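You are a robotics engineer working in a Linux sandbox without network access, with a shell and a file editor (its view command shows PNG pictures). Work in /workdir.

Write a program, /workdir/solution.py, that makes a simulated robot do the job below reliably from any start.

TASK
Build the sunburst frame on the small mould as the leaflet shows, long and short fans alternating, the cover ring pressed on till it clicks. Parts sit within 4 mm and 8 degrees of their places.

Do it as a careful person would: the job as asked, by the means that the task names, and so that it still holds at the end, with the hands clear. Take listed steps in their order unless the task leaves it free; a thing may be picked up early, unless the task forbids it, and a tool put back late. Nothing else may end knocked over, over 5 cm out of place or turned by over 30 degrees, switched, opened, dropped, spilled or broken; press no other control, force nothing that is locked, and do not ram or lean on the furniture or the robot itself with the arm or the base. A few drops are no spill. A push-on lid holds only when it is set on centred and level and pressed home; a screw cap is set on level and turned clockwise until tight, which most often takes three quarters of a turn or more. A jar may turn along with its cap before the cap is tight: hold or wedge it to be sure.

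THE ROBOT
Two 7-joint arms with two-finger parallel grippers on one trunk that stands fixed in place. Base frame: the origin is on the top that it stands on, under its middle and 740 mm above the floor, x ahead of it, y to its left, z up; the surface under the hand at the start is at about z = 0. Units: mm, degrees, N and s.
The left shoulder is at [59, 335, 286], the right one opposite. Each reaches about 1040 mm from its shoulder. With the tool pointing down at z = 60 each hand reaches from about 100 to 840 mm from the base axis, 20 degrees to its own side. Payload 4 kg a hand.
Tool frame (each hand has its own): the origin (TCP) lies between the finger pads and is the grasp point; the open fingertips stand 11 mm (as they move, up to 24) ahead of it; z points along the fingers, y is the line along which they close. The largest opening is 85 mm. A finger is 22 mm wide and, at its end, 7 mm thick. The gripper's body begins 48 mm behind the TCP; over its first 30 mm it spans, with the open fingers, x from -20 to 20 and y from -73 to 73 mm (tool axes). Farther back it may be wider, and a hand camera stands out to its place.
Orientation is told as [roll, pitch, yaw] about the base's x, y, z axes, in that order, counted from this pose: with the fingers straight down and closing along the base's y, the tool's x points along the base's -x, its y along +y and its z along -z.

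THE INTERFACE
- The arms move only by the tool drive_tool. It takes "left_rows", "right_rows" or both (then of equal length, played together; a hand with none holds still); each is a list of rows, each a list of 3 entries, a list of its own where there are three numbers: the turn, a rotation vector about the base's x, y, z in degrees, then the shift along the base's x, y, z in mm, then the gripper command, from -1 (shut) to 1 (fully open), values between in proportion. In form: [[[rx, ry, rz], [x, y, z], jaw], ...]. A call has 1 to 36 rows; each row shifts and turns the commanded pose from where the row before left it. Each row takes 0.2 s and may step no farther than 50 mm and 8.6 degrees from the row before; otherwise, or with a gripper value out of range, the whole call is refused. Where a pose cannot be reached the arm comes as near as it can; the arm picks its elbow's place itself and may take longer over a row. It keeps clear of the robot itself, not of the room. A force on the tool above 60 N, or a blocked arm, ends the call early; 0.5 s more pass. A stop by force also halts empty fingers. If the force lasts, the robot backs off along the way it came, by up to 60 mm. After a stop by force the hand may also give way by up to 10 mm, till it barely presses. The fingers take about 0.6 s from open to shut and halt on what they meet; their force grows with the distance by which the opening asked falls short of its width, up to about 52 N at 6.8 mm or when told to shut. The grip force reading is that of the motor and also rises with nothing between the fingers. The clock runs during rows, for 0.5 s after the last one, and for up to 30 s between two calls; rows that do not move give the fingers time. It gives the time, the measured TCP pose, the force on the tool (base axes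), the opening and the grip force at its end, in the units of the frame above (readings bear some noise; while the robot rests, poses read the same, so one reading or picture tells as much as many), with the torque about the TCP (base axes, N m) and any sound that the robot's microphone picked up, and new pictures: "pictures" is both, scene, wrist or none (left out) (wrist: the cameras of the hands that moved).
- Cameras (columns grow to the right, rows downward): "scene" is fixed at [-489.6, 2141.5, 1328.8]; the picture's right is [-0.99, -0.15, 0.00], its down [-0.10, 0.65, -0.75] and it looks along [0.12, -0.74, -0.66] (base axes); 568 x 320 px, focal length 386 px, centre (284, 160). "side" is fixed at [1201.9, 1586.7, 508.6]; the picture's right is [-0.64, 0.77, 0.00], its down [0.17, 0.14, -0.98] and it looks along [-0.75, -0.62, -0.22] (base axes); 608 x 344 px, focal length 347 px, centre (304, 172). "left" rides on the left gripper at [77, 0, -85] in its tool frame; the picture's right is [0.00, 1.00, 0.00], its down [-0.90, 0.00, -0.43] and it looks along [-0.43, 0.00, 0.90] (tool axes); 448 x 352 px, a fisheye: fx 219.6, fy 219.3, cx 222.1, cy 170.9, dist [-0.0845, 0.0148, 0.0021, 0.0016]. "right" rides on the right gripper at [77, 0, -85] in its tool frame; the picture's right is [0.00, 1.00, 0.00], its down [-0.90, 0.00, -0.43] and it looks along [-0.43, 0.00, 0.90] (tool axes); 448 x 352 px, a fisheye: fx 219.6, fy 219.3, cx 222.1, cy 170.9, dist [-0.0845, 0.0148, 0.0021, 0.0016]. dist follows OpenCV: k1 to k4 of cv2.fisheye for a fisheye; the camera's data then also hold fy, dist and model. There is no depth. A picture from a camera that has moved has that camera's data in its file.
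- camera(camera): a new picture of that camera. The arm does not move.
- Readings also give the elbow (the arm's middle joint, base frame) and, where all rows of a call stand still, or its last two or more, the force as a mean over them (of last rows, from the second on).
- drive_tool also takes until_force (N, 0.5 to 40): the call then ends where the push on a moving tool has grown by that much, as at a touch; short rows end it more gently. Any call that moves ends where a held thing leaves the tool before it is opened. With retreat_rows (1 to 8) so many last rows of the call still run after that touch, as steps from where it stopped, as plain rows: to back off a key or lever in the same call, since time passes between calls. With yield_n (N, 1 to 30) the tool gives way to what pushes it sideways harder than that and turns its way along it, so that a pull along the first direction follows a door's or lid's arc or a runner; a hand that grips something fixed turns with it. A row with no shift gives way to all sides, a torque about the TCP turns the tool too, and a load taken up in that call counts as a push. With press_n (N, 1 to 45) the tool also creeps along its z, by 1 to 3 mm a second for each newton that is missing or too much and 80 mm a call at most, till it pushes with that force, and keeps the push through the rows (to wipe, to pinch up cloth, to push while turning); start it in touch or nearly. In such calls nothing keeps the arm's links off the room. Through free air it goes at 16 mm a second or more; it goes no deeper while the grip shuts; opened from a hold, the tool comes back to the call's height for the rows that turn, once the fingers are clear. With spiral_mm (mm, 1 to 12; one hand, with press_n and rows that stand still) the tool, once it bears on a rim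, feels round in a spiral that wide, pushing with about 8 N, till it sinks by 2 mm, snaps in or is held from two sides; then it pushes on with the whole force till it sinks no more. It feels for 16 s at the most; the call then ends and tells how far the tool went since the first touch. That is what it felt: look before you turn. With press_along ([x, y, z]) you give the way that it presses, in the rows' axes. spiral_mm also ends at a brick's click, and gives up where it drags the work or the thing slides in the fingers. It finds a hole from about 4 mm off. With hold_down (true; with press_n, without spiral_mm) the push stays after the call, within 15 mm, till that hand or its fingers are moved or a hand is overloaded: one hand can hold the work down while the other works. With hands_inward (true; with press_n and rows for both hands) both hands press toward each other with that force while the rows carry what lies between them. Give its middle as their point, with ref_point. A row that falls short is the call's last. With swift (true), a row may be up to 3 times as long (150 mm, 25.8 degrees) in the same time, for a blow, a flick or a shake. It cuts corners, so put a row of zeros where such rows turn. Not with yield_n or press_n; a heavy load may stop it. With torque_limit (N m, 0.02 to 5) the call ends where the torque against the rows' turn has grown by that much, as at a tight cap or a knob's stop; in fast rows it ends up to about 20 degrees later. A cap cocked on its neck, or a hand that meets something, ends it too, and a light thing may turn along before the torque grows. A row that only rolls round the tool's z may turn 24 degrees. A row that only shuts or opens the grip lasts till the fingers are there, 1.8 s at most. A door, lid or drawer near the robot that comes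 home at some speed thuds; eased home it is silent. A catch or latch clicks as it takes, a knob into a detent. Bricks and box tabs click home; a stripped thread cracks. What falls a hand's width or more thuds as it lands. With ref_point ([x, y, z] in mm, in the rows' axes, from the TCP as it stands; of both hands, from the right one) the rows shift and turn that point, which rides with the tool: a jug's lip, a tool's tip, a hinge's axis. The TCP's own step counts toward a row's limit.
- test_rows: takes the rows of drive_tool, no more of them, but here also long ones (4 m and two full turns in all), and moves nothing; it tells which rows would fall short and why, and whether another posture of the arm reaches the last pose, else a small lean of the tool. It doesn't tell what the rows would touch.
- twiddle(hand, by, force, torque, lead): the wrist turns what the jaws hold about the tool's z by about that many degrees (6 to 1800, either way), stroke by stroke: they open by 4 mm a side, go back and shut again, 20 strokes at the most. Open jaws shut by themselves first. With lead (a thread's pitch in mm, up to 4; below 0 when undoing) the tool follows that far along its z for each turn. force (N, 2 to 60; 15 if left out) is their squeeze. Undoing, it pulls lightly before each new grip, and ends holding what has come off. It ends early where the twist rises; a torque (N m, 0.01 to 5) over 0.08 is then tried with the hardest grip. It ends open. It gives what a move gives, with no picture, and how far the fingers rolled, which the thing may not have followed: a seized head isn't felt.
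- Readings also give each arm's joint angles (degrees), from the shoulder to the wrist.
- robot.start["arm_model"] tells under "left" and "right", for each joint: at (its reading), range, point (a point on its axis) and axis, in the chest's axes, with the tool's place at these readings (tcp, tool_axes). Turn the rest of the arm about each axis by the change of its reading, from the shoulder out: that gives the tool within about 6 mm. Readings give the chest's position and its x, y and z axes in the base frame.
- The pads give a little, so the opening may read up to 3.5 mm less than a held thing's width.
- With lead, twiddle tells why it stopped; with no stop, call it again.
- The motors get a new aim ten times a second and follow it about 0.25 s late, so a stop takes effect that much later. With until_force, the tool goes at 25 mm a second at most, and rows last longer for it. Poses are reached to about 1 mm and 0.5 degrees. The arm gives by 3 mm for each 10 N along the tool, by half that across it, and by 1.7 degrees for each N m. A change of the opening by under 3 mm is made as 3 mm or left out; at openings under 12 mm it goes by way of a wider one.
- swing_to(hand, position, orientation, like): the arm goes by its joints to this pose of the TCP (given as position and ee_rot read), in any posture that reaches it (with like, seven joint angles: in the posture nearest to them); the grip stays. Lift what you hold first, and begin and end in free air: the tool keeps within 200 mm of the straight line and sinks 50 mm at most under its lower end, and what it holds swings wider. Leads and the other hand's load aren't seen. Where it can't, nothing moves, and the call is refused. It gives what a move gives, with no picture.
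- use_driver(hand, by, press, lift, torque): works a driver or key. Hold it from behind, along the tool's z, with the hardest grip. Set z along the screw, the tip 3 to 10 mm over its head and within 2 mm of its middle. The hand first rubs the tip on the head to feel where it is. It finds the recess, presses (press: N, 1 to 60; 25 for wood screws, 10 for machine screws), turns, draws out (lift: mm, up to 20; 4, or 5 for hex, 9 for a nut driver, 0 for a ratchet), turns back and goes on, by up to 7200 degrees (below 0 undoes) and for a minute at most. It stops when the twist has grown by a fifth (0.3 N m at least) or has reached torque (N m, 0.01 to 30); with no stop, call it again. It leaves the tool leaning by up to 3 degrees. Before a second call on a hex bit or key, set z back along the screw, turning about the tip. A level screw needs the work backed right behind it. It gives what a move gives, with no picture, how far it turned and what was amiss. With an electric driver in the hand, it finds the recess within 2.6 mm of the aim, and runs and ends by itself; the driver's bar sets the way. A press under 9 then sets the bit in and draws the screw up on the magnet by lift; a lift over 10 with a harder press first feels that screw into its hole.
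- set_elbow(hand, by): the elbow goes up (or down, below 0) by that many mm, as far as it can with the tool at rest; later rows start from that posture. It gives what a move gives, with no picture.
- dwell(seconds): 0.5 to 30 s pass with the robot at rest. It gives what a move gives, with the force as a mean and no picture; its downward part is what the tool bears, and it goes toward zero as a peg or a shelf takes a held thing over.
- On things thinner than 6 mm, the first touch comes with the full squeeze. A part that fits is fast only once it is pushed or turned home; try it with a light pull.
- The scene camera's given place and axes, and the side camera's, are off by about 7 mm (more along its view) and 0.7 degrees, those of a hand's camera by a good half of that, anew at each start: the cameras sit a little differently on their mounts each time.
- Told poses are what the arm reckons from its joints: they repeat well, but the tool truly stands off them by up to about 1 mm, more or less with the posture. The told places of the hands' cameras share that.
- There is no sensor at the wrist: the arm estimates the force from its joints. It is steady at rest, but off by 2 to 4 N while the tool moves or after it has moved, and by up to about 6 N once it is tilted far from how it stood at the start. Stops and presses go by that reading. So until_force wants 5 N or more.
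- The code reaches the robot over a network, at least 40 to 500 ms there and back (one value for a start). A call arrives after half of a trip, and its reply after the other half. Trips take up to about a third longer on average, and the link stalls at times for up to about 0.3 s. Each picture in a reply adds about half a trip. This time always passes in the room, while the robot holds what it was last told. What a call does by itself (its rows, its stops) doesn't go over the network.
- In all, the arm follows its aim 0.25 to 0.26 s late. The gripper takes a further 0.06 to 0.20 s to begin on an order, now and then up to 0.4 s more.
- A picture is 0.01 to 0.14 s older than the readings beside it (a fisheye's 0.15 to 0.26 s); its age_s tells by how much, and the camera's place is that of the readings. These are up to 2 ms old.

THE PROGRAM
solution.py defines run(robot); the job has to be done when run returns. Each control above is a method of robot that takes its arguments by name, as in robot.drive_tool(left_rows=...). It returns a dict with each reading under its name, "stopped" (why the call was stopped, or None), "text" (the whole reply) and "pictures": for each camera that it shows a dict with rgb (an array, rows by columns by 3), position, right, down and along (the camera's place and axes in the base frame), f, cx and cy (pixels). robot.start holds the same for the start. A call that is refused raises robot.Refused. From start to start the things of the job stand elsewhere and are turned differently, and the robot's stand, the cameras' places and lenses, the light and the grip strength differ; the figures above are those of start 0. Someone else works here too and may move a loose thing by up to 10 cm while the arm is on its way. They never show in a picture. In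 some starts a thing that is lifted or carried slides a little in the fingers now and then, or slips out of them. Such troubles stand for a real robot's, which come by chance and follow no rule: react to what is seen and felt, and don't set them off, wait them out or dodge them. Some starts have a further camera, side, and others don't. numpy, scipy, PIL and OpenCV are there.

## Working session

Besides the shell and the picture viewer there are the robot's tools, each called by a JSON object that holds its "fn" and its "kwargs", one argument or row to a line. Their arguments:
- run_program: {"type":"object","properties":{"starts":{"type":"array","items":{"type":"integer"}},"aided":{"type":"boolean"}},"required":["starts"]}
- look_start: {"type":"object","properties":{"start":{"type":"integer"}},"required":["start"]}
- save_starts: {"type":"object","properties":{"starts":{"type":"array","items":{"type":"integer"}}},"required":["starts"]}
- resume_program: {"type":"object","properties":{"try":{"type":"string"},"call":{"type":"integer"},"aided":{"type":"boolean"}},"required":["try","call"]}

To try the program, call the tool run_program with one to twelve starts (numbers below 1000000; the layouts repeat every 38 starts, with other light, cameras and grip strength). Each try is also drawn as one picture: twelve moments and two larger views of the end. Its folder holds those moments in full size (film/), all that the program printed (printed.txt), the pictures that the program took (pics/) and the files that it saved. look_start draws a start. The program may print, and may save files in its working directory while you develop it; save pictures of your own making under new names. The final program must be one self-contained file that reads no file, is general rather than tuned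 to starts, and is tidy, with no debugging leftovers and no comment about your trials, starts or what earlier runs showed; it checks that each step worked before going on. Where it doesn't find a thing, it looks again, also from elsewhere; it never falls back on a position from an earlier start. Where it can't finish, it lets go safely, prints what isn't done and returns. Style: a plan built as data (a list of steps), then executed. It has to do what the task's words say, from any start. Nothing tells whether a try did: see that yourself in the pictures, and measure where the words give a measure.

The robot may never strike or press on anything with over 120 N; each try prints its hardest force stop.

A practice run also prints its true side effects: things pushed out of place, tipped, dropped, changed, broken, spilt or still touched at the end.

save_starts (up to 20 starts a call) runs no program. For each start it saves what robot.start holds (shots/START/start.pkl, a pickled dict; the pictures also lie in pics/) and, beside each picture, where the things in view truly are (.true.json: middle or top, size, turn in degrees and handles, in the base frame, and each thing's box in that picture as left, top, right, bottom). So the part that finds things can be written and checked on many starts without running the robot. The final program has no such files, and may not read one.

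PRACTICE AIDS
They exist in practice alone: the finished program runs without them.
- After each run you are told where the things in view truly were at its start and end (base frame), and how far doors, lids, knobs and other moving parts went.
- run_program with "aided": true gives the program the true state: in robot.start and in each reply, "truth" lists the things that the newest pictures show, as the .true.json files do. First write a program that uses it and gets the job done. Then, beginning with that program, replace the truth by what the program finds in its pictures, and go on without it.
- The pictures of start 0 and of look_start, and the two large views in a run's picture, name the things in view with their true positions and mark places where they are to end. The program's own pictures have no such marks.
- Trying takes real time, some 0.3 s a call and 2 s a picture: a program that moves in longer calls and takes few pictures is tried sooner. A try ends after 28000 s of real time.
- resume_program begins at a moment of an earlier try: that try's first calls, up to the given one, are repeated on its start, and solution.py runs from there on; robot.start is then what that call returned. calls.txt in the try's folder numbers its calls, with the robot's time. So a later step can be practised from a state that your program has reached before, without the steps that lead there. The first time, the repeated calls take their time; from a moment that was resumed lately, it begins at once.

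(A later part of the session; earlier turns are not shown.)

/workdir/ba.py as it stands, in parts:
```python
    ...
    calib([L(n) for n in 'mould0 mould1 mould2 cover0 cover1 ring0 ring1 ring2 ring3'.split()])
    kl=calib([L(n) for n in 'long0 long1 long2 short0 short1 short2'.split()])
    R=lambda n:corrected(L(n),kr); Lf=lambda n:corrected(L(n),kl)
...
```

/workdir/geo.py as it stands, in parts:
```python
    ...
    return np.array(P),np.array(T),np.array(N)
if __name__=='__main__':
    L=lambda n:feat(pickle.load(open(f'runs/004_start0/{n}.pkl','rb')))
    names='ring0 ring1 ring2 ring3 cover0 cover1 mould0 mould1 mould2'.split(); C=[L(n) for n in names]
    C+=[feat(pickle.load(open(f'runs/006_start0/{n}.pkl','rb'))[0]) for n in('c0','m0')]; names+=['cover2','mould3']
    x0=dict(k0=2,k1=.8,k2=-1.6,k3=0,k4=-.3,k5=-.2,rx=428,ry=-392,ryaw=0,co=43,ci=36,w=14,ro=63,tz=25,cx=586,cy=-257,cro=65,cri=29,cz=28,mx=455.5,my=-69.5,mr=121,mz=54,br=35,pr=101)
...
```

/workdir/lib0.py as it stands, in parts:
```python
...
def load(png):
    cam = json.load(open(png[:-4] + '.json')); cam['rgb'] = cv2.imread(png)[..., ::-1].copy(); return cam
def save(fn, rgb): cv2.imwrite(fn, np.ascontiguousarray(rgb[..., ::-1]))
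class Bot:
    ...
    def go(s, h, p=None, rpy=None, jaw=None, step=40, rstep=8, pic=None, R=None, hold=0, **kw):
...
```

View /workdir/v/a.png

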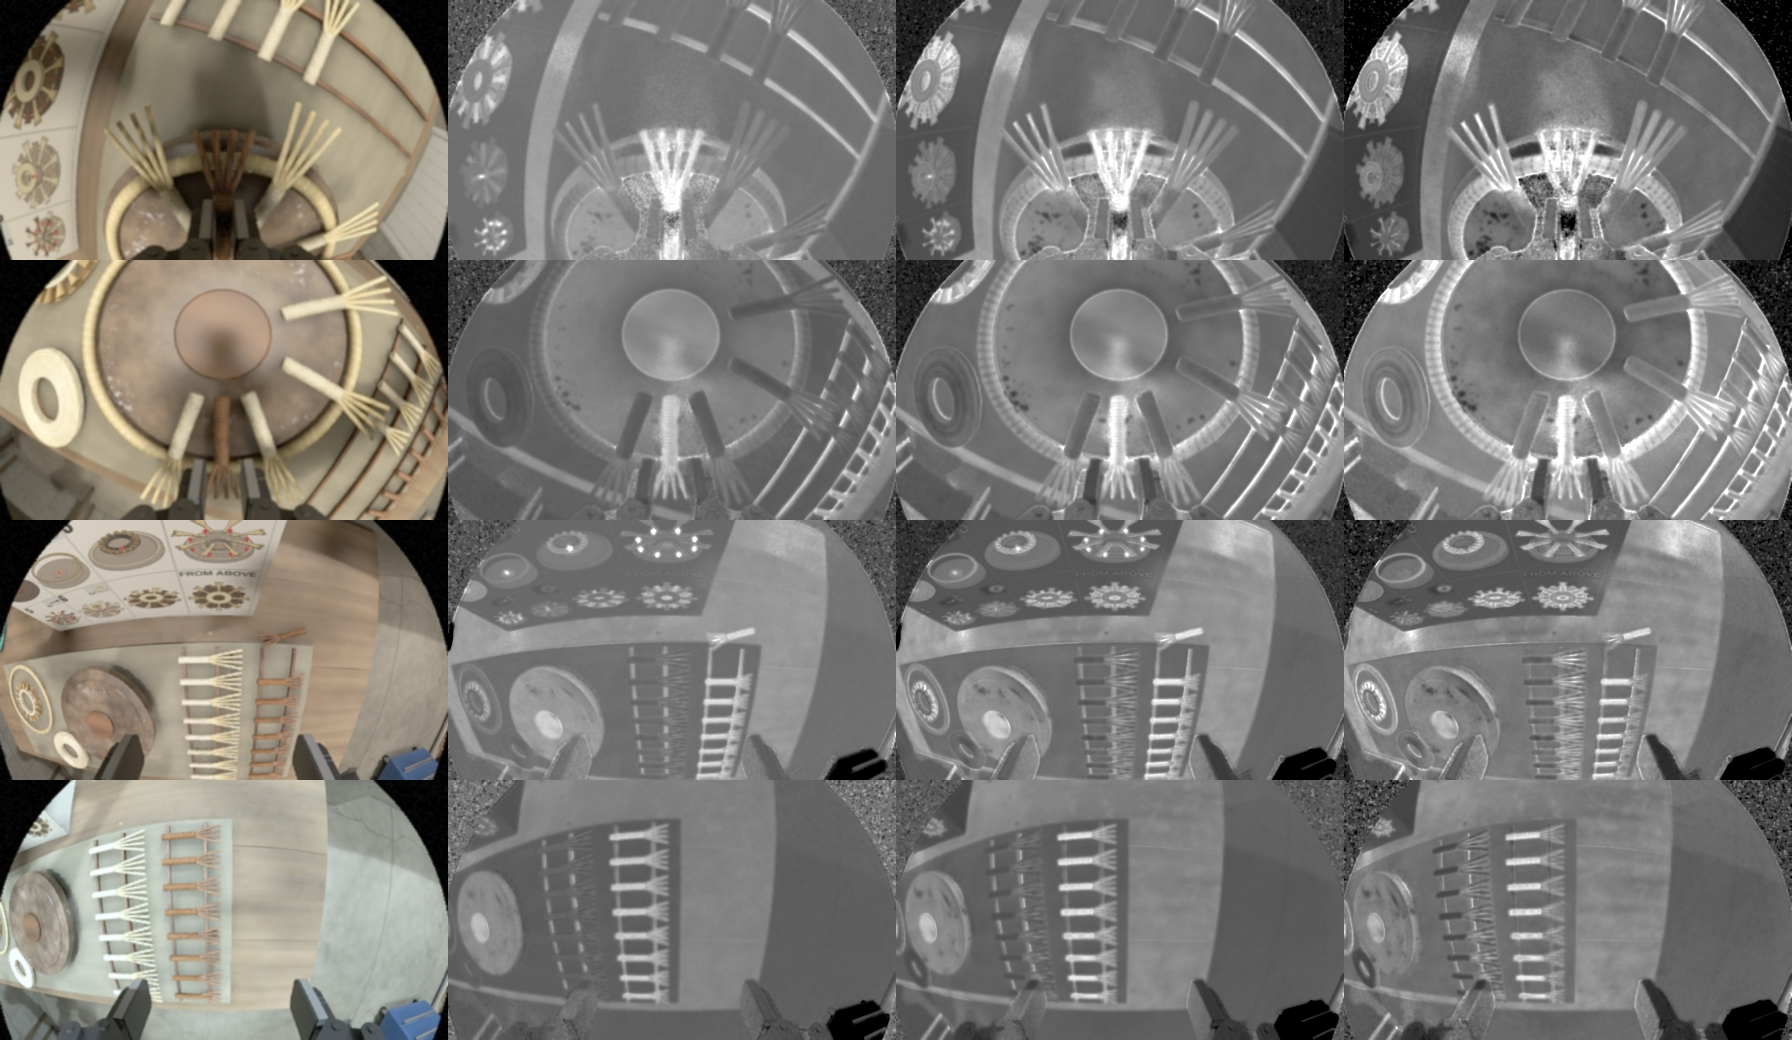

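```bash
cd /workdir; cat > exp1.py <<'E'
def run(robot):
    b=Bot(robot); b.v=0; rng=np.random.default_rng(0); out=open('log.txt','w')
    b.go('right',[400,-450,330],[0,0,-60])
    def rep(tag):
        L=b.last; print(tag,'err',(L['left_position']-b.p['left']).round(1),(np.array(L['left_ee_rot'])-[0,0,90]).round(1),file=out)
    b.go('left',[460,20,150],[0,0,90]); rep('long')
    for i in range(2): b.go('left'); rep('zero')
    for s in (0.3,1,3,20):
        for i in range(7):
            d=rng.normal(size=3); d*=s/np.linalg.norm(d); b.go('left',b.p['left']+d); rep(f'{s} {d.round(1)}')
    for i in range(3):
        b.go('left',[460,20,150]); rep('home')
        for k in range(3): b.go('left',b.p['left']+[0,0,-8],step=2); rep('down8')
    for i in range(3):
        b.go('left',[460,20,150]); rep('home')
        b.go('left',b.p['left']+[0,0,-24],step=2,until_force=8); rep('down24 uf')
    out.close()
E
cat lib0.py exp1.py > solution.py
```

```text
(no output)
```

{"fn": "run_program", "kwargs": {
  "starts": [0]
}}

```text
start 0: the program ran to its end; ended at 57 s after 50 calls; force stops 0; side effects: none; picture: runs/008_start0/film.png
truly, at the start (base frame, mm): outer hoop middle [428.0, -392.0, 15.0], turned 90.0 degrees; slotted ring middle [428.0, -392.0, 18.0], turned 90.0 degrees; long ray fan middle [627.0, 166.0, 22.0], turned 90.0 degrees; long ray fan middle [585.0, 166.0, 22.0], turned 90.0 degrees; long ray fan middle [543.0, 166.0, 22.0], turned 90.0 degrees; long ray fan middle [501.0, 166.0, 22.0], turned 90.0 degrees; long ray fan middle [459.0, 166.0, 22.0], turned 90.0 degrees; long ray fan middle [417.0, 166.0, 22.0], turned 90.0 degrees; long ray fan middle [375.0, 166.0, 22.0], turned 90.0 degrees; long ray fan middle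 [333.0, 166.0, 22.0], turned 90.0 degrees; short ray fan middle [627.0, 296.0, 22.0], turned 90.0 degrees; short ray fan middle [585.0, 296.0, 22.0], turned 90.0 degrees; short ray fan middle [543.0, 296.0, 22.0], turned 90.0 degrees; short ray fan middle [501.0, 296.0, 22.0], turned 90.0 degrees; short ray fan middle [459.0, 296.0, 22.0], turned 90.0 degrees; short ray fan middle [417.0, 296.0, 22.0], turned 90.0 degrees
truly, at the end (base frame, mm): outer hoop middle [428.0, -392.0, 15.0], turned 90.0 degrees; slotted ring middle [428.0, -392.0, 18.0], turned 90.0 degrees; long ray fan middle [627.0, 166.0, 22.0], turned 90.0 degrees; long ray fan middle [585.0, 166.0, 22.0], turned 90.0 degrees; long ray fan middle [543.0, 166.0, 22.0], turned 90.0 degrees; long ray fan middle [501.0, 166.0, 22.0], turned 90.0 degrees; long ray fan middle [459.0, 166.0, 22.0], turned 90.0 degrees; long ray fan middle [417.0, 166.0, 22.0], turned 90.0 degrees; long ray fan middle [375.0, 166.0, 22.0], turned 90.0 degrees; long ray fan middle [333.0, 166.0, 22.0], turned 90.0 degrees; short ray fan middle [627.0, 296.0, 22.0], turned 90.0 degrees; short ray fan middle [585.0, 296.0, 22.0], turned 90.0 degrees; short ray fan middle [543.0, 296.0, 22.0], turned 90.0 degrees; short ray fan middle [501.0, 296.0, 22.0], turned 90.0 degrees; short ray fan middle [459.0, 296.0, 22.0], turned 90.0 degrees; short ray fan middle [417.0, 296.0, 22.0], turned 90.0 degrees
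```

```bash
cd /workdir; cat runs/008_start0/log.txt
```

```text
long err [ 0.4 -0.1 -0.4] [0.2 0.1 0.2]
zero err [0.4 0.3 0.1] [0.1 0.2 0.1]
zero err [0.5 0.2 0.1] [0.1 0.2 0.1]
0.3 [ 0.1 -0.1  0.3] err [ 0.4  0.3 -0.2] [0.1 0.2 0.1]
0.3 [ 0.  -0.2  0.2] err [ 0.4  0.6 -0.4] [0.1 0.2 0.1]
0.3 [ 0.2  0.2 -0.1] err [ 0.2  0.4 -0.2] [0.1 0.2 0.1]
0.3 [-0.3 -0.1  0. ] err [ 0.4  0.5 -0.2] [0.1 0.2 0.1]
0.3 [-0.3 -0.  -0.1] err [ 0.7  0.5 -0.1] [0.1 0.2 0.1]
0.3 [-0.2 -0.2 -0.1] err [-0.3  0.8 -0.2] [0.1 0.2 0.1]
0.3 [ 0.1  0.3 -0. ] err [-0.2  0.5  0. ] [0.1 0.2 0.1]
1 [ 0.9 -0.4  0.2] err [0.5 0.7 0. ] [0.1 0.2 0.1]
1 [ 0.8  0.1 -0.6] err [0.8 0.8 0.4] [0.1 0.2 0.1]
1 [-0.9 -0.4  0.2] err [ 0.3  0.6 -0.1] [0.2 0.2 0.1]
1 [-1.  -0.2 -0.2] err [ 0.2  0.6 -0. ] [0.1 0.2 0.1]
1 [0.8 0.3 0.5] err [ 0.5  0.6 -0. ] [0.1 0.2 0.1]
1 [-0.6 -0.1  0.8] err [-0.   0.2  0.2] [0.1 0.2 0.1]
1 [ 0.6 -0.5  0.6] err [ 0.3  0.4 -0.4] [0.2 0.2 0.1]
3 [2.6 1.5 0.5] err [0.5 0.5 0.3] [0.2 0.2 0.1]
3 [-0.4  1.8  2.4] err [0.7 0.5 0.1] [0.1 0.2 0.1]
3 [2.4 1.7 0.5] err [0.7 0.4 0.2] [0.1 0.2 0.1]
3 [-2.6 -0.   1.4] err [ 0.2  0.3 -0.2] [0.1 0.2 0.1]
3 [-2.7  0.8  0.9] err [-0.   0.8  0.4] [0.1 0.2 0.1]
3 [ 1.4 -2.3 -1.3] err [0.7 0.7 0.3] [0.2 0.2 0.1]
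3 [-0.6 -1.6  2.4] err [ 0.4  0.6 -0.3] [0.1 0.2 0.1]
20 [-15.3  10.1  -8. ] err [ 0.3  0.9 -0.5] [0.1 0.2 0.1]
20 [14.7 12.2  5.9] err [0.  0.6 0.3] [0.2 0.3 0.1]
20 [-19.1   0.5   5.9] err [ 0.3  0.8 -0.2] [0.1 0.2 0.1]
20 [ 9.3 -5.7 16.8] err [0.2 0.3 0.6] [0.2 0.2 0.1]
20 [-15.1  -7.6  10.7] err [ 0.7  0.4 -0.3] [0.1 0.1 0.1]
20 [ 0.5 19.9  1.9] err [ 0.1  0.6 -0.2] [0.2 0.3 0.1]
20 [ -9.6  -5.7 -16.6] err [0.5 0.8 0. ] [0.1 0.1 0.1]
home err [ 0.6  0.1 -0.1] [0.3 0.1 0.1]
down8 err [0.8 0.6 0.1] [0.2 0.1 0.1]
down8 err [ 0.3  0.  -0.2] [0.2 0.2 0.1]
down8 err [0.3 0.3 0.4] [0.2 0.2 0.1]
home err [ 0.4 -0.1 -0.1] [0.1 0.2 0.1]
down8 err [0.9 0.2 0.4] [0.2 0.2 0.1]
down8 err [0.7 0.  0. ] [0.1 0.2 0.1]
down8 err [0.6 0.6 0.2] [0.2 0.2 0.1]
home err [0.3 0.8 0.7] [0.1 0.2 0.1]
down8 err [0.7 0.8 0.4] [0.2 0.2 0.1]
down8 err [0.8 0.5 0.1] [0.2 0.2 0.1]
down8 err [1.  0.7 0.2] [0.1 0.2 0.1]
home err [-0.1  0.4  0.1] [0.1 0.2 0.1]
down24 uf err [0.8 0.3 0.1] [0.2 0.2 0.1]
home err [0.6 0.5 0.1] [0.1 0.2 0.1]
down24 uf err [ 0.3  0.3 -0.3] [0.2 0.2 0.1]
home err [0.4 0.4 0.7] [0.1 0.2 0.1]
down24 uf err [0.3 0.4 0.1] [0.2 0.2 0.1]
```

```bash
cd /workdir; mkdir -p src; cat > src/a_geometry.py <<'E'
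"""Builds the sunburst frame on the small mould, in the order of the leaflet.

Parts are found by fitting their known outlines to the pictures of the hand cameras. Each one is
looked at twice before it is taken, measured again in the fingers, set down by touch and checked
in its place. Lengths are in mm and angles in degrees; a pose is a 4 x 4 matrix in the base frame.
"""
from dataclasses import dataclass, field

import cv2
import numpy as np
from scipy.ndimage import map_coordinates, maximum_filter
from scipy.optimize import least_squares
from scipy.spatial.transform import Rotation

# ---------------------------------------------------------------- poses

X, Y, Z = np.eye(3)
DOWN = np.diag([-1.0, 1.0, -1.0, 1.0])
inv = np.linalg.inv
norm = np.linalg.norm


def pose(at=(0, 0, 0), turn=(0, 0, 0)):
    """The pose with this origin and this rotation vector."""
    result = np.eye(4)
    result[:3, :3] = Rotation.from_rotvec(np.radians(turn)).as_matrix()
    result[:3, 3] = at
    return result


def level(at, yaw=0.0):
    return pose(at, yaw * Z)


def carry(frame, points):
    return np.asarray(points, float) @ frame[:3, :3].T + frame[:3, 3]


def shifted(frame, by):
    return pose(by) @ frame


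def at_height(frame, z):
    return shifted(frame, (z - frame[2, 3]) * Z)


def turn_of(frame):
    return Rotation.from_matrix(frame[:3, :3]).as_rotvec(degrees=True)


def bearing(vector):
    return np.degrees(np.arctan2(vector[1], vector[0]))


def yaw_of(frame):
    return bearing(frame[:3, 0])


def tilt_of(frame):
    return np.degrees(np.arccos(min(1.0, abs(frame[2, 2]))))


def heading(yaw):
    return np.array([np.cos(np.radians(yaw)), np.sin(np.radians(yaw)), 0.0])


def wrap(angle, period=360.0):
    return (angle + period / 2) % period - period / 2


def apart(a, b):
    """The level distance between two poses."""
    return norm(a[:2, 3] - b[:2, 3])


def unit(vectors):
    return vectors / (norm(vectors, axis=-1, keepdims=True) + 1e-9)


E
cat > src/c_vision.py <<'E'
# ---------------------------------------------------------------- seeing

EDGE_STEP = 0.07        # the least relative step in colour that counts as an edge
FIELD = 1.02            # the usable half angle of a hand camera, in radians


def fingertip(opening):
    """How far the fingertips stand ahead of the TCP."""
    return np.interp(opening, [0, 25, 45, 65, 85], [23.3, 23.0, 20.9, 17.0, 10.1])


class View:
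    """A hand camera's picture, with the hand's state and the camera's mounting error."""

    def __init__(self, picture, tool, opening, mount):
        axes = np.stack([picture[key] for key in ("right", "down", "along")], axis=1)
        self.told = pose(picture["position"])
        self.told[:3, :3] = Rotation.from_matrix(axes).as_matrix()
        self.camera = self.told @ mount
        self.tool, self.opening = tool, opening
        self.focal = np.array([picture["f"], picture.get("fy", picture["f"])])
        self.centre = np.array([picture["cx"], picture["cy"]])
        self.lens = np.r_[1.0, picture["dist"]][::-1]
        colours = np.asarray(picture["rgb"], np.float32)
        self.planes = [cv2.GaussianBlur(colours[..., i] + 4, (0, 0), 0.7) for i in (0, 1)]

    def project(self, points, camera=None):
        local = carry(inv(self.camera if camera is None else camera), points)
        across = norm(local[..., :2], axis=-1) + 1e-9
        angle = np.minimum(np.arctan2(across, local[..., 2]), 1.4)
        scale = angle * np.polyval(self.lens, angle ** 2) / across
        return self.centre + self.focal * local[..., :2] * scale[..., None]

    def shows(self, points):
        """Which points lie inside the picture and are not behind the gripper."""
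        pixels = self.project(points)
        size = np.array(self.planes[0].shape[::-1])
        seen = ((pixels > 4) & (pixels < size - 5)).all(-1)
        seen &= unit(points - self.camera[:3, 3]) @ self.camera[:3, 2] > np.cos(FIELD)
        local = carry(inv(self.tool), points)
        eye = (inv(self.tool) @ self.camera)[:3, 3]
        for x in (14, 0, -12):
            part = (eye[0] - x) / np.maximum(eye[0] - local[..., 0], 1e-6)
            out = abs(eye[1] + part * (local[..., 1] - eye[1])) - self.opening / 2
            back = fingertip(self.opening) - eye[2] - part * (local[..., 2] - eye[2])
            pad = (back > -2) & (out > -1) & (out < 10)
            links = (back > 26) & (out > -1 - self.opening / 6) & (out < 12 + 2 * (back - 26))
            seen &= ~((part < 1) & (pad | links | (back > 76)))
        return seen

    def silhouette(self, outline, frame):
        """Where the outline's edges lie on the part as seen from here, and which ones show."""
        sight = unit(outline.point - carry(inv(frame), self.camera[:3, 3]))
        side = unit(np.cross(outline.tangent, sight))
        side *= np.sign((side * outline.outward).sum(1))[:, None]
        wall = np.where((sight * outline.outward).sum(1) < -0.03, outline.wall, 0.0)
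        points = outline.point + side * outline.radius[:, None] - np.outer(np.nan_to_num(wall), Z)
        return points, side, ~np.isnan(wall) & self.shows(carry(frame, points))

    def edges(self, outline, frame, reach):
        """Looks up to `reach` pixels across each edge of the outline for that edge."""
        points, side, seen = self.silhouette(outline, frame)
        points, side, tint = points[seen], side[seen], outline.tint[seen]
        pixels = self.project(carry(frame, points))
        along = unit(self.project(carry(frame, points + outline.tangent[seen])) - pixels)
        normal = along[:, ::-1] * [-1, 1]
        normal *= np.sign(((self.project(carry(frame, points + side)) - pixels) * normal).sum(1))[:, None]
        offsets = np.arange(-reach - 1.5, reach + 1.6, 0.5)
        grid = (pixels[:, None, None] + offsets[:, None, None] * normal[:, None, None]
                + np.array([-1.3, 0, 1.3])[:, None] * along[:, None, None])
        profile = 0.0
        for plane, weight in zip(self.planes, tint.T):
            values = map_coordinates(plane, [grid[..., 1], grid[..., 0]], order=1, mode="nearest").mean(2)
            profile = profile + weight[:, None] * values / values.mean(1, keepdims=True)
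        step, offsets = profile[:, :-4] - profile[:, 4:], offsets[3:-3]
        before, here, after = step[:, :-2], step[:, 1:-1], step[:, 2:]
        peaks = np.where((here >= before) & (here > after) & (here > EDGE_STEP), here, 0.0)
        best = np.arange(len(points)), np.argmax(np.sqrt(peaks) * np.exp(-(offsets / reach) ** 2), 1)
        bend = np.minimum(before - 2 * here + after, -1e-6)[best]
        miss = offsets[best[1]] + np.clip(0.25 * (before - after)[best] / bend, -0.25, 0.25)
        found = peaks[best] > 0
        return Edges(self, points[found], (pixels + miss[:, None] * normal)[found], normal[found],
                     miss[found], outline.group[seen][found], outline.group[seen])


@dataclass
class Edges:
    """Points of a part, matched with the edges found for them in one view."""
    view: View
    points: np.ndarray
    pixels: np.ndarray
    normal: np.ndarray
    miss: np.ndarray
    group: np.ndarray
    expected: np.ndarray

    def errors(self, frame, camera=None):
        return ((self.view.project(carry(frame, self.points), camera) - self.pixels) * self.normal).sum(1)


def support(outline, frame, view):
    """The share of the outline's visible edges that the view bears out, for its worst group."""
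    edges = view.edges(outline, frame, 2.0)
    if len(edges.expected) < 0.2 * len(outline.point):
        return 0.0
    hits = edges.group[abs(edges.miss) < 1.3]
    return min(((hits == group).sum() + 1) / ((edges.expected == group).sum() + 2)
               for group in set(edges.expected))


def nudged(frame, change, pivot=(0, 0, 0)):
    """The pose, shifted and turned about a point of its own by six small numbers."""
    return frame @ pose(np.add(change[:3], pivot), change[3:]) @ pose(np.negative(pivot))


def fit(outline, frame, views, slack, reaches=(5, 3, 2, 1.5)):
    """Fits a part's pose to the views; `slack` is how far it may shift and turn on each own axis."""
    slack = np.asarray(slack, float)
    change = np.zeros(6)
    for reach in reaches:
        matches = [view.edges(outline, nudged(frame, change * slack, outline.middle), reach) for view in views]

        def errors(trial):
            moved = nudged(frame, trial * slack, outline.middle)
            return np.concatenate([match.errors(moved) for match in matches])

        for _ in range(3):
            error = errors(change)
            slope = np.stack([errors(change + 1e-3 * axis) - error for axis in np.eye(6)], 1) / 1e-3
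            weighted = slope.T / (1 + (3 * error / reach) ** 2)
            change -= np.linalg.solve(weighted @ slope + np.eye(6), weighted @ error + change)
    return nudged(frame, change * slack, outline.middle)


def edge_maps(view, tint, xs, ys, z):
    """For 16 directions, how clearly each cell of a level plane shows an edge that faces that way."""
    points = np.stack(np.broadcast_arrays(xs[:, None], ys[None, :], z), -1)
    pixels = view.project(points).astype(np.float32)
    slope = 0.0
    for plane, weight in zip(view.planes, tint):
        flat = cv2.GaussianBlur(cv2.remap(plane, pixels, None, cv2.INTER_LINEAR), (0, 0), 0.8)
        slope = slope + weight * np.stack(np.gradient(flat), -1) / (cv2.blur(flat, (7, 7)) + 1)[..., None]
    slope *= (view.shows(points) / (0.04 + norm(slope, axis=-1)))[..., None]
    return [(-100 * slope @ heading(22.5 * k)[:2]).astype(np.int16) for k in range(16)]


def spot(outline, view, around, half, heights, most):
    """The level poses within `half` of a place at which the view looks most like the outline."""
    cell = np.clip((view.camera[2, 3] - np.mean(heights)) / 190, 1.2, 2.0)
    points = outline.point + outline.outward * outline.radius[:, None] - outline.middle
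    rim = int(norm(points[:, :2], axis=1).max() / cell) + 2
    size = 2 * int(half / cell)
    xs, ys = (around[i] + cell * (np.arange(size + 2 * rim) - rim - size / 2) for i in (0, 1))
    layers = [(tuple(tint), 4 * round(z / 4)) for tint, z in zip(outline.tint, outline.point[:, 2])]
    best = np.zeros((size, size), np.int16)
    best_yaw, best_height = np.zeros((2, size, size))
    for height in heights:
        maps = {layer: edge_maps(view, layer[0], xs, ys, height + layer[1]) for layer in set(layers)}
        for yaw in np.arange(0, outline.period, 3.0) if outline.period else [0.0]:
            cells = np.rint(carry(level((0, 0, 0), yaw), points)[:, :2] / cell).astype(int) + rim
            facing = np.rint((bearing(outline.outward.T) + yaw) / 22.5).astype(int) % 16
            score = np.zeros_like(best)
            for layer, (i, j), k in zip(layers, cells, facing):
                score += maps[layer][k][i:i + size, j:j + size]
            better = score > best
            best[better], best_yaw[better], best_height[better] = score[better], yaw, height
    peaks = np.argwhere((best == maximum_filter(best, int(24 / cell))) & (best > 18 * len(points)))
    peaks = sorted(map(tuple, peaks), key=lambda peak: -best[peak])[:most]
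    return [level((xs[i + rim], ys[j + rim], best_height[i, j]), best_yaw[i, j]) @ pose(-outline.middle)
            for i, j in peaks]


def calibrate(outline, frame, views):
    """Finds a camera's mounting error, and the place of a level thing of known height, together."""
    slack = np.array([4, 4, 4, 0.5, 0.5, 0.5])
    change = np.zeros(8)

    def unpack(trial):
        return pose(trial[:3], trial[3:6]), shifted(frame, (trial[6], trial[7], 0))

    for reach in (10, 6, 3, 2, 1.5):
        matches = [view.edges(outline, unpack(change)[1], reach) for view in views]

        def errors(trial):
            mount, moved = unpack(trial)
            return np.concatenate([match.errors(moved, match.view.told @ mount) for match in matches]
                                  + [trial[:6] / slack])

        change = least_squares(errors, change, loss="cauchy", f_scale=reach / 3, max_nfev=15).x
        for view in views:
            view.camera = view.told @ unpack(change)[0]
    return unpack(change)


E
python3 - <<'E'
from lib0 import *
L=lambda n:pickle.load(open(f'runs/007_start0/{n}.pkl','rb'))['rgb']
Z=lambda a:cv2.resize((255*(a/255)**.75).astype(np.uint8),(480,480),interpolation=cv2.INTER_CUBIC)
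M=lambda n:pickle.load(open(f'runs/004_start0/{n}.pkl','rb'))['rgb']
save('v/a.png',np.hstack([Z(L('fan4_held')[120:280,143:303]),Z(M('long2')[50:200,135:285]),Z(M('ring2')[0:100,310:410]),Z(M('ring1')[30:180,150:300])]))
E
```

```text
(no output)
```

View /workdir/v/a.png

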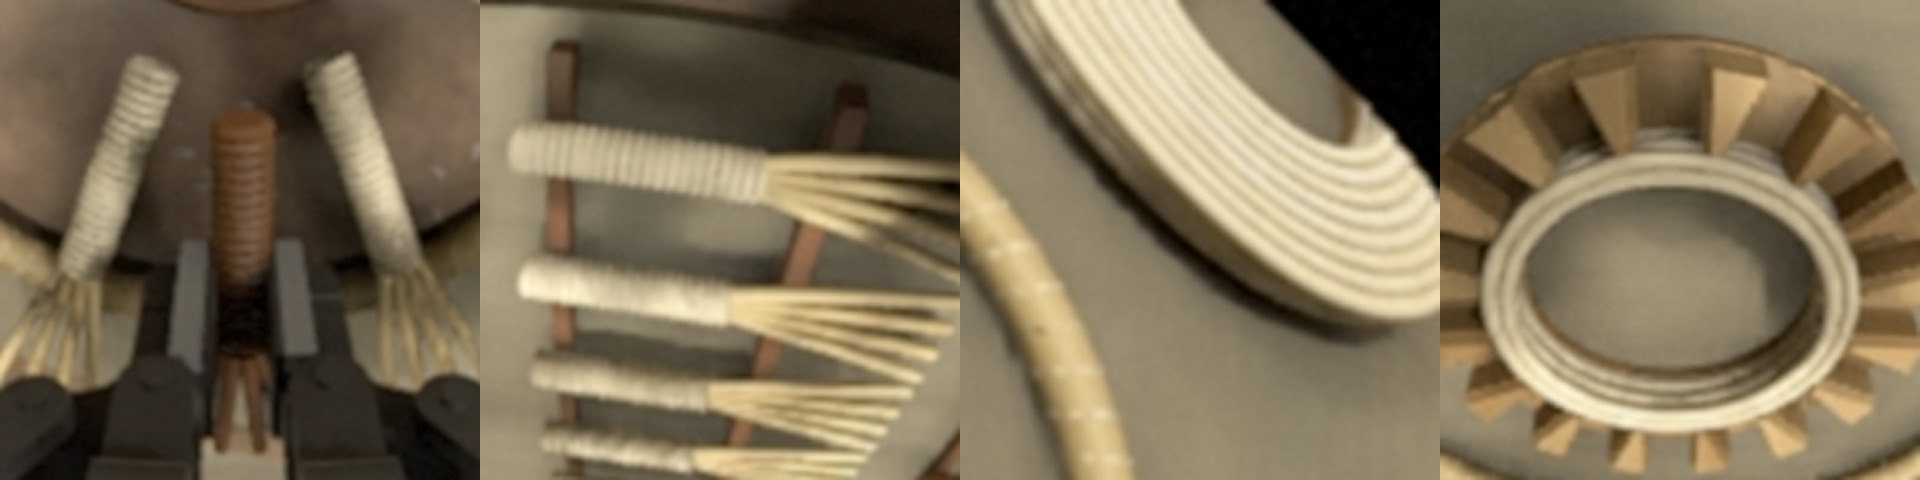

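```bash
cd /workdir; cat > src/b_outlines.py <<'E'
# ---------------------------------------------------------------- outlines of the parts

# Tints weigh the red and the green plane; a part is higher in its tint than what lies around it.
LIGHT, RED, PALE = (0.5, 0.5), (1.5, -1.5), (-1.0, 2.0)
UNCLEAR = np.nan


class Outline:
    """A part's edges in its own frame. An edge lies `radius` beside its point, as a rod's does.
    Where the `wall` beneath an edge faces the camera, the edge shows that much lower."""

    def __init__(self, edges, middle=(0, 0, 0), period=0.0):
        self.point, self.tangent, self.outward, self.tint, self.radius, self.wall, self.group = (
            np.array(column, float) for column in zip(*edges))
        self.middle, self.period = np.array(middle, float), period


def circle(r, z, facing, tint, radius=0.0, wall=0.0, group=0, count=64):
    return [(r * heading(a) + z * Z, heading(a + 90), facing * heading(a), tint, radius, wall, group)
            for a in np.arange(count) * 360 / count]


def rod(start, end, parts, sides, tint, radius, group):
    along = unit(end - start)
    return [(start + part * (end - start), along, side * np.cross(Z, along), tint, radius, 0.0, group)
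            for part in parts for side in sides]


def mould_outline(rim=120.5, rim_z=-5.0, boss=34.0, boss_z=4.8):
    return Outline(circle(rim, rim_z, 1, RED, 2.0, UNCLEAR, count=96)
                   + circle(boss, boss_z, 1, RED, 0.7, UNCLEAR, 1))


def hoop_outline(r=110.5, z=6.0, tube=5.8):
    return Outline(circle(r, z, 1, PALE, tube) + circle(r, z, -1, PALE, tube, group=1))


def ring_outline(outer=41.2, inner=37.6, collar_z=16.2, slot=14.8, teeth=62.5, teeth_z=17.0):
    edges = circle(outer, collar_z, 1, PALE, 1.8, UNCLEAR) + circle(inner, collar_z, -1, PALE, 1.8, UNCLEAR)
    for angle in np.arange(16) * 22.5:
        out, across, tooth = heading(angle), heading(angle + 90), heading(angle + 11.25)
        edges += [(r * out + side * slot / 2 * across + teeth_z * Z, out, -side * across, LIGHT, 0.0, 0.0, 1)
                  for r in (52, 58) for side in (-1, 1)]
        edges.append((teeth * tooth + teeth_z * Z, np.cross(Z, tooth), tooth, LIGHT, 0.0, 0.0, 1))
    return Outline(edges, period=22.5)


def cover_outline(outer=63.0, inner=31.0, z=17.0, wall=7.0):
    return Outline(circle(outer, z, 1, PALE, 2.0, wall) + circle(inner, z, -1, PALE, 2.0, UNCLEAR, 1))


def fan_outline(length, spread, tint, stem=5.6, ray=1.7, root=3.0, butt=3.0):
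    edges = rod(0 * X, 54 * X, np.linspace(0.12, 0.9, 9), (-1, 1), tint, stem, 0)
    edges += [((butt, y, 0), Y, -X, tint, 3.0, 0.0, 0) for y in (-2.4, -0.8, 0.8, 2.4)]
    for place in (-1, -1 / 3, 1 / 3, 1):
        start, end = 54 * X + place * root * Y, length * X + place * spread * Y
        edges += rod(start, end, (0.55, 0.67, 0.79, 0.91), (-1, 1), tint, ray, 1)
        if abs(place) == 1:
            edges += rod(start, end, (0.2, 0.37), (place,), tint, ray, 1)
        edges += [(end, Y, X, tint, 0.8, 0.0, 1)] * 2
    return Outline(edges, middle=(length / 2, 0, 0), period=360.0)


E
cat > dims.py <<'E'
exec(open('src/a_geometry.py').read()+open('src/b_outlines.py').read()+open('src/c_vision.py').read())
import pickle,inspect,lib0
def V(path,mount=np.eye(4)):
    c=pickle.load(open(path+'.pkl','rb')); op=85
    if isinstance(c,tuple): c=c[0]
    v=View(c,np.eye(4),c.get('opening',85),mount)
    v.tool=v.told@inv(np.array([[0,-.9025,-.4308,77],[1,0,0,0],[0,-.4308,.9025,-85],[0,0,0,1]])); v.rgb=c['rgb']; v.truth=c.get('truth'); return v
def joint(views,items,fns,fixed={}):
    # items: (fn name, pose, free pose idx, view idx list)
    P={n:{k:p.default for k,p in inspect.signature(f).parameters.items() if p.default is not inspect._empty} for n,f in fns.items()}
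    keys=[(n,k) for n in P for k in P[n]]; x0=np.r_[np.zeros(6),[P[n][k] for n,k in keys],np.zeros(6*len(items))]
    def un(x):
        O={n:fns[n](**{k:x[6+i] for i,(m,k) in enumerate(keys) if m==n}) for n in fns}
        d=x[6+len(keys):].reshape(-1,6)
        return pose(x[:3],x[3:6]),O,[it[1]@pose(*(dd*it[2]).reshape(2,3)) for it,dd in zip(items,d)]
    x=x0.copy()
    for reach in(8,4,2.5,1.5,1.5):
        m,O,F=un(x); M=[]
        for v in views: v.camera=v.told@m
        for i,it in enumerate(items):
            for j in it[3]:
                e=views[j].edges(O[it[0]],F[i],reach); pts=views[j].silhouette(O[it[0]],F[i])[0]
                idx=np.argmin(norm(e.points[:,None]-pts[None],axis=-1),1) if len(e.points) else np.zeros(0,int)
                o=O[it[0]]; side=views[j].silhouette(o,F[i])[1]; drop=(pts-o.point-side*o.radius[:,None])[idx,2]<-.01
                M.append((i,it[0],e,idx,side[idx],drop))
        def res(x,cat=True):
            m,O,F=un(x); out=[]
            for i,n,e,idx,side,drop in M:
                o=O[n]; e.points=o.point[idx]+side*o.radius[idx,None]-np.outer(np.where(drop,o.wall[idx],0),Z); out.append(e.errors(F[i],e.view.told@m))
            return np.concatenate(out+[(x-x0)*np.r_[.1,.1,.1,1,1,1,np.full(len(x)-6,.3)]]) if cat else out
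        x=least_squares(res,x,loss='cauchy',f_scale=reach/4,max_nfev=5).x
    print('mount',x[:6].round(2)); print({k:round(float(v),2) for k,v in zip(keys,x[6:])})
    m,O,F=un(x)
    for it,f in zip(items,F): print(it[0],f[:3,3].round(1),round(yaw_of(f),1),[round(support(O[it[0]],f,views[j]),2) for j in it[3]])
    print('median',np.median(abs(res(x))).round(2)); return m
if __name__=='__main__':
    views=[V('runs/004_start0/'+n) for n in 'ring0 ring1 ring2 ring3 cover0 cover1 mould0 mould1 mould2'.split()]+[V('runs/006_start0/'+n) for n in('c0','m0')]+[V('runs/007_start0/'+n) for n in('hoop_pre','hoop_after','ringtop','cover_pre')]
    xy=np.array([1,1,0,0,0,0]); xyw=np.array([1,1,0,0,0,1])
    joint(views,[('ring',level((428.3,-391.3,9)),xyw,[0,1,2,3,11]),('hoop',level((428.3,-391.3,9)),xy,[0,1,2,3,11]),('hoop',level((455.6,-69.5,54)),xy,[12,13]),('cover',level((586.5,-257.8,9)),xy,[3,4,5,6,8,9,12,14]),('mould',level((455.6,-69.5,57)),xy,[6,7,8,10])],dict(ring=ring_outline,hoop=hoop_outline,cover=cover_outline,mould=mould_outline))
    views=[V('runs/004_start0/'+n) for n in 'long0 long1 long2 short0 short1 short2'.split()]+[V('runs/007_start0/'+n) for n in('fan0_pre','fan2_pre','fan4_pre','fan5_pre')]
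    it=[('long',level((x,110.5,22),90),xyw,[0,1,2,3,6,7]) for x in(417,459,501,543)]+[('short',level((x,250.5,22),90),xyw,[0,3,4,5,8,9]) for x in(417,459,501,543)]
    joint(views,it,dict(long=lambda length=110.,spread=17.,stem=5.6,ray=1.7,root=3.:fan_outline(length,spread,PALE,stem,ray,root),short=lambda length=90.,spread=15.,stem=5.6,ray=1.7,root=3.:fan_outline(length,spread,RED,stem,ray,root)))
E
time python3 dims.py
```

```text
mount [ 1.83  0.34 -1.22 -0.09 -0.25 -0.27]
{('ring', 'outer'): 41.94, ('ring', 'inner'): 37.94, ('ring', 'collar_z'): 14.44, ('ring', 'slot'): 15.42, ('ring', 'teeth'): 63.57, ('ring', 'teeth_z'): 15.85, ('hoop', 'r'): 109.81, ('hoop', 'z'): 5.91, ('hoop', 'tube'): 4.31, ('cover', 'outer'): 63.69, ('cover', 'inner'): 33.15, ('cover', 'z'): 15.55, ('cover', 'wall'): 8.55, ('mould', 'rim'): 120.85, ('mould', 'rim_z'): -7.89, ('mould', 'boss'): 34.03, ('mould', 'boss_z'): 1.87}
ring [ 428.4 -390.9    9. ] -0.1 [np.float64(0.82), np.float64(0.83), np.float64(0.93), np.float64(0.98), np.float64(0.98)]
hoop [ 428.2 -390.4    9. ] 0.0 [np.float64(0.81), np.float64(0.63), np.float64(0.87), np.float64(0.97), np.float64(0.72)]
hoop [455.4 -69.9  54. ] 0.0 [np.float64(0.67), np.float64(0.92)]
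cover [ 586.2 -257.5    9. ] 0.0 [np.float64(0.83), np.float64(0.92), np.float64(0.97), np.float64(0.89), np.float64(0.83), np.float64(0.98), np.float64(0.96), np.float64(0.81)]
mould [455.5 -69.4  57. ] 0.0 [np.float64(0.93), np.float64(0.92), np.float64(0.8), np.float64(0.96)]
median 0.2
mount [-0.49 -2.99 -6.35  0.14  0.07  0.15]
{('long', 'length'): 111.26, ('long', 'spread'): 16.94, ('long', 'stem'): 5.21, ('long', 'ray'): 1.66, ('long', 'root'): 4.37, ('short', 'length'): 90.63, ('short', 'spread'): 14.69, ('short', 'stem'): 5.47, ('short', 'ray'): 2.07, ('short', 'root'): 4.73}
long [416.8 109.6  22. ] 90.0 [np.float64(0.96), np.float64(0.96), np.float64(0.58), np.float64(0.75), np.float64(0.46), np.float64(0.67)]
long [458.7 109.4  22. ] 90.0 [np.float64(0.96), np.float64(0.96), np.float64(0.5), np.float64(0.94), np.float64(0.42), np.float64(0.67)]
long [500.7 109.2  22. ] 90.0 [np.float64(0.96), np.float64(0.92), np.float64(0.52), np.float64(0.96), np.float64(0.5), np.float64(0.76)]
long [542.5 109.3  22. ] 89.8 [np.float64(0.54), np.float64(0.96), np.float64(0.5), np.float64(0.96), np.float64(0.79), np.float64(0.88)]
short [417.3 249.8  22. ] 89.8 [np.float64(0.76), np.float64(0.93), np.float64(0.91), np.float64(0.8), np.float64(0.52), np.float64(0.67)]
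short [459.1 249.7  22. ] 89.8 [np.float64(0.79), np.float64(0.93), np.float64(0.96), np.float64(0.57), np.float64(0.63), np.float64(0.72)]
short [501.  249.6  22. ] 89.9 [np.float64(0.74), np.float64(0.96), np.float64(0.93), np.float64(0.41), np.float64(0.87), np.float64(0.78)]
short [542.8 249.5  22. ] 89.9 [np.float64(0.7), np.float64(0.93), np.float64(0.93), np.float64(0.41), np.float64(0.85), np.float64(0.74)]
median 0.23
real	0m12.802s
user	0m15.104s
sys	0m0.048s
```

```bash
cd /workdir; python3 - <<'E'
import re
s=open('src/b_outlines.py').read()
s=s.replace("rim=120.5, rim_z=-5.0, boss=34.0, boss_z=4.8","rim=120.7, rim_z=-6.0, boss=33.9, boss_z=3.8")
s=s.replace("r=110.5, z=6.0, tube=5.8","r=110.0, z=6.0, tube=4.6")
s=s.replace("outer=41.2, inner=37.6, collar_z=16.2, slot=14.8, teeth=62.5, teeth_z=17.0","outer=41.7, inner=37.8, collar_z=16.2, slot=15.3, teeth=63.3, teeth_z=17.5")
s=s.replace("outer=63.0, inner=31.0, z=17.0, wall=7.0","outer=63.5, inner=33.0, z=17.2, wall=8.5")
s=s.replace("stem=5.6, ray=1.7, root=3.0, butt=3.0","stem=5.4, ray=1.8, root=4.4, butt=3.0")
open('src/b_outlines.py','w').write(s)
E
cat > t_spot.py <<'E'
from dims import *
import time,json,sys
K=dict(mould=(mould_outline(),[57],2),hoop=(hoop_outline(),[9],2),ring=(ring_outline(),[9],2),cover=(cover_outline(),[9],2),long=(fan_outline(111,17,PALE),[22],12),short=(fan_outline(90.7,14.8,RED),[22,8],12))
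for s in range(0,38,3):
    st=pickle.load(open(f'shots/{s}/start.pkl','rb')); th=json.load(open(f'shots/{s}/pics/000_right.true.json'))['things']
    H=level(th[0]['centre'],th[0]['yaw']-90); out=[]; t=time.time()
    for n,(o,hs,most) in K.items():
        h='left' if n in('long','short') else 'right'
        tool=pose(st[h+'_position'])@DOWN; v=View(st['pictures'][h],tool,85,np.eye(4))
        c=[fit(o,f,[v],[5,5,5,.3,.3,3]) for f in spot(o,v,v.camera[:2,3]+[60,0],380,hs,most)]
        r=[(round(support(o,f,v),2),(inv(H)@f)[:2,3].round().astype(int).tolist(),round(wrap(yaw_of(inv(H)@f)))) for f in c]
        if most==2: out.append(n+' '+' '.join(f'{a:.2f}{b}' for a,b,_ in r))
        else:
            y0=502.5 if n=='long' else 642.5
            ok=[a for a,b,w in r if abs(b[1]-y0)<12 and abs(w-90)<5]; out.append(f'| {n} {len(ok)} min {min(ok+[1]):.2f} other '+' '.join(f'{a:.2f}{b}{w}' for a,b,w in r if not(abs(b[1]-y0)<12 and abs(w-90)<5) and a>.25))
    print(s,' '.join(out),round(time.time()-t,1))
E
python3 t_spot.py
```

```text
0 mould 0.91[27, 322] hoop 0.98[-1, 0] 0.28[99, 528] ring 0.99[-1, 1] 0.29[-9, 547] cover 0.97[157, 134] 0.27[-55, 573] | long 8 min 0.72 other 0.38[-59, 706]-89 0.50[49, 701]-91 | short 8 min 0.35 other 0.30[-50, 645]2 0.28[-2, 646]179 0.35[117, 645]6 0.30[78, 645]6 1.7
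3 mould 0.92[27, 321] hoop 0.98[0, 0] 0.41[59, 555] ring 0.99[1, -1] 0.07[-40, 61] cover 0.85[160, 133] 0.35[73, 572] | long 5 min 0.87 other 0.52[-70, 704]-89 0.58[40, 706]-92 0.57[-6, 705]-84 0.58[-29, 705]-88 0.43[-157, 392]-109 0.54[-45, 704]-91 0.39[-148, 459]-124 | short 10 min 0.35 other 0.37[-21, 648]7 2.0
6 mould 0.92[20, 323] hoop 0.98[-6, 1] ring 0.95[-6, 1] 0.21[-47, 66] cover 0.39[65, 571] 0.30[-65, 572] | long 8 min 0.57 other 0.58[-5, 703]-92 0.54[-73, 704]-88 0.58[-47, 703]-91 0.30[-274, 482]95 | short 9 min 0.33 other 0.28[-103, 648]1 0.28[-61, 649]1 0.28[192, 648]176 1.7
9 mould 0.91[28, 322] hoop 0.98[1, 0] ring 0.98[1, 2] 0.28[28, 538] cover 0.86[154, 135] 0.30[-58, 565] | long 8 min 0.65 other 0.54[-2, 703]-90 0.41[200, 595]-96 | short 10 min 0.39 other 0.37[-60, 646]7 0.41[153, 650]175 1.7
12 mould 0.76[26, 326] hoop 0.98[0, 5] 0.21[-228, 143] ring 0.87[-1, 5] 0.12[-229, 213] cover 0.79[157, 138] 0.06[-4, 9] | long 5 min 0.78 other 0.58[-80, 699]-91 0.33[-195, 408]-93 0.54[-37, 700]-91 0.57[5, 698]-91 0.26[37, 560]-91 | short 9 min 0.41 other 0.39[-50, 642]6 0.35[-6, 643]174 0.41[-8, 643]5 1.5
15 mould 0.74[22, 317] hoop 0.98[-5, -5] 0.40[52, 546] ring 0.96[-4, -6] 0.13[-45, 57] cover 0.97[155, 129] 0.30[-64, 569] | long 7 min 0.91 other 0.67[201, 707]-97 0.38[77, 710]-84 0.58[157, 707]-84 0.58[173, 707]-87 0.57[-68, 705]-89 | short 8 min 0.39 other 0.30[152, 652]174 0.30[-10, 651]174 0.37[103, 651]6 1.8
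18 mould 0.95[26, 316] hoop 0.98[-1, -6] 0.32[-280, 75] ring 0.91[0, -7] 0.21[-75, -12] cover 0.97[158, 128] 0.30[-274, -16] | long 7 min 0.54 other 0.58[-83, 698]-92 0.35[-186, 398]-95 0.58[-41, 700]-92 0.30[-186, 336]93 | short 9 min 0.43 other 0.41[30, 641]174 0.37[-12, 642]174 0.41[-14, 641]6 1.5
21 mould 0.92[21, 318] hoop 0.98[-6, -3] ring 0.87[-7, -2] 0.18[-52, 64] cover 0.85[148, 131] 0.18[-292, 118] | long 8 min 0.48 other 0.29[-80, 701]-89 0.35[-187, 491]-96 0.30[-265, 386]97 | short 12 min 0.37 other  1.5
24 mould 0.95[26, 324] hoop 0.98[-1, 2] ring 0.91[0, 0] 0.13[-43, 64] cover 0.79[159, 136] 0.37[29, 574] | long 9 min 0.52 other  | short 9 min 0.37 other 0.26[32, 642]175 0.30[-15, 642]2 1.5
27 mould 0.92[27, 323] hoop 0.92[1, 2] 0.27[-296, 469] ring 0.91[0, 3] 0.32[-13, 548] cover 0.96[155, 136] 0.29[-286, 126] | long 8 min 0.48 other 0.58[2, 704]-91 0.33[-191, 491]-96 0.28[-299, 490]10 | short 8 min 0.32 other 0.39[-137, 648]97 0.30[-56, 647]2 0.37[72, 646]173 0.37[-88, 649]7 1.6
30 mould 0.82[20, 322] hoop 0.98[-8, 0] 0.38[49, 549] ring 0.91[-7, 0] 0.20[-73, -29] cover 0.92[150, 134] 0.35[146, 567] | long 8 min 0.82 other 0.58[-20, 704]-89 0.59[218, 705]-99 | short 7 min 0.41 other 0.57[-82, 688]-174 0.41[204, 648]175 1.6
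33 mould 0.92[28, 323] hoop 0.98[-2, 1] 0.33[17, 532] ring 0.88[-2, 2] cover 0.64[156, 136] 0.14[-5, 7] | long 9 min 0.80 other 0.52[219, 703]-99 | short 7 min 0.41 other 0.26[-123, 655]101 0.28[39, 646]174 0.41[116, 646]6 0.26[162, 645]177 0.33[-9, 646]6 1.5
36 mould 0.95[30, 318] hoop 0.98[4, -4] ring 0.85[4, -4] 0.20[-214, 423] cover 0.94[160, 131] 0.09[1, 1] | long 9 min 0.74 other 0.50[-68, 695]-88 0.34[193, 558]-88 | short 8 min 0.35 other 0.41[-59, 640]6 0.41[-11, 639]173 0.41[153, 640]173 0.41[-18, 640]6 1.5
```

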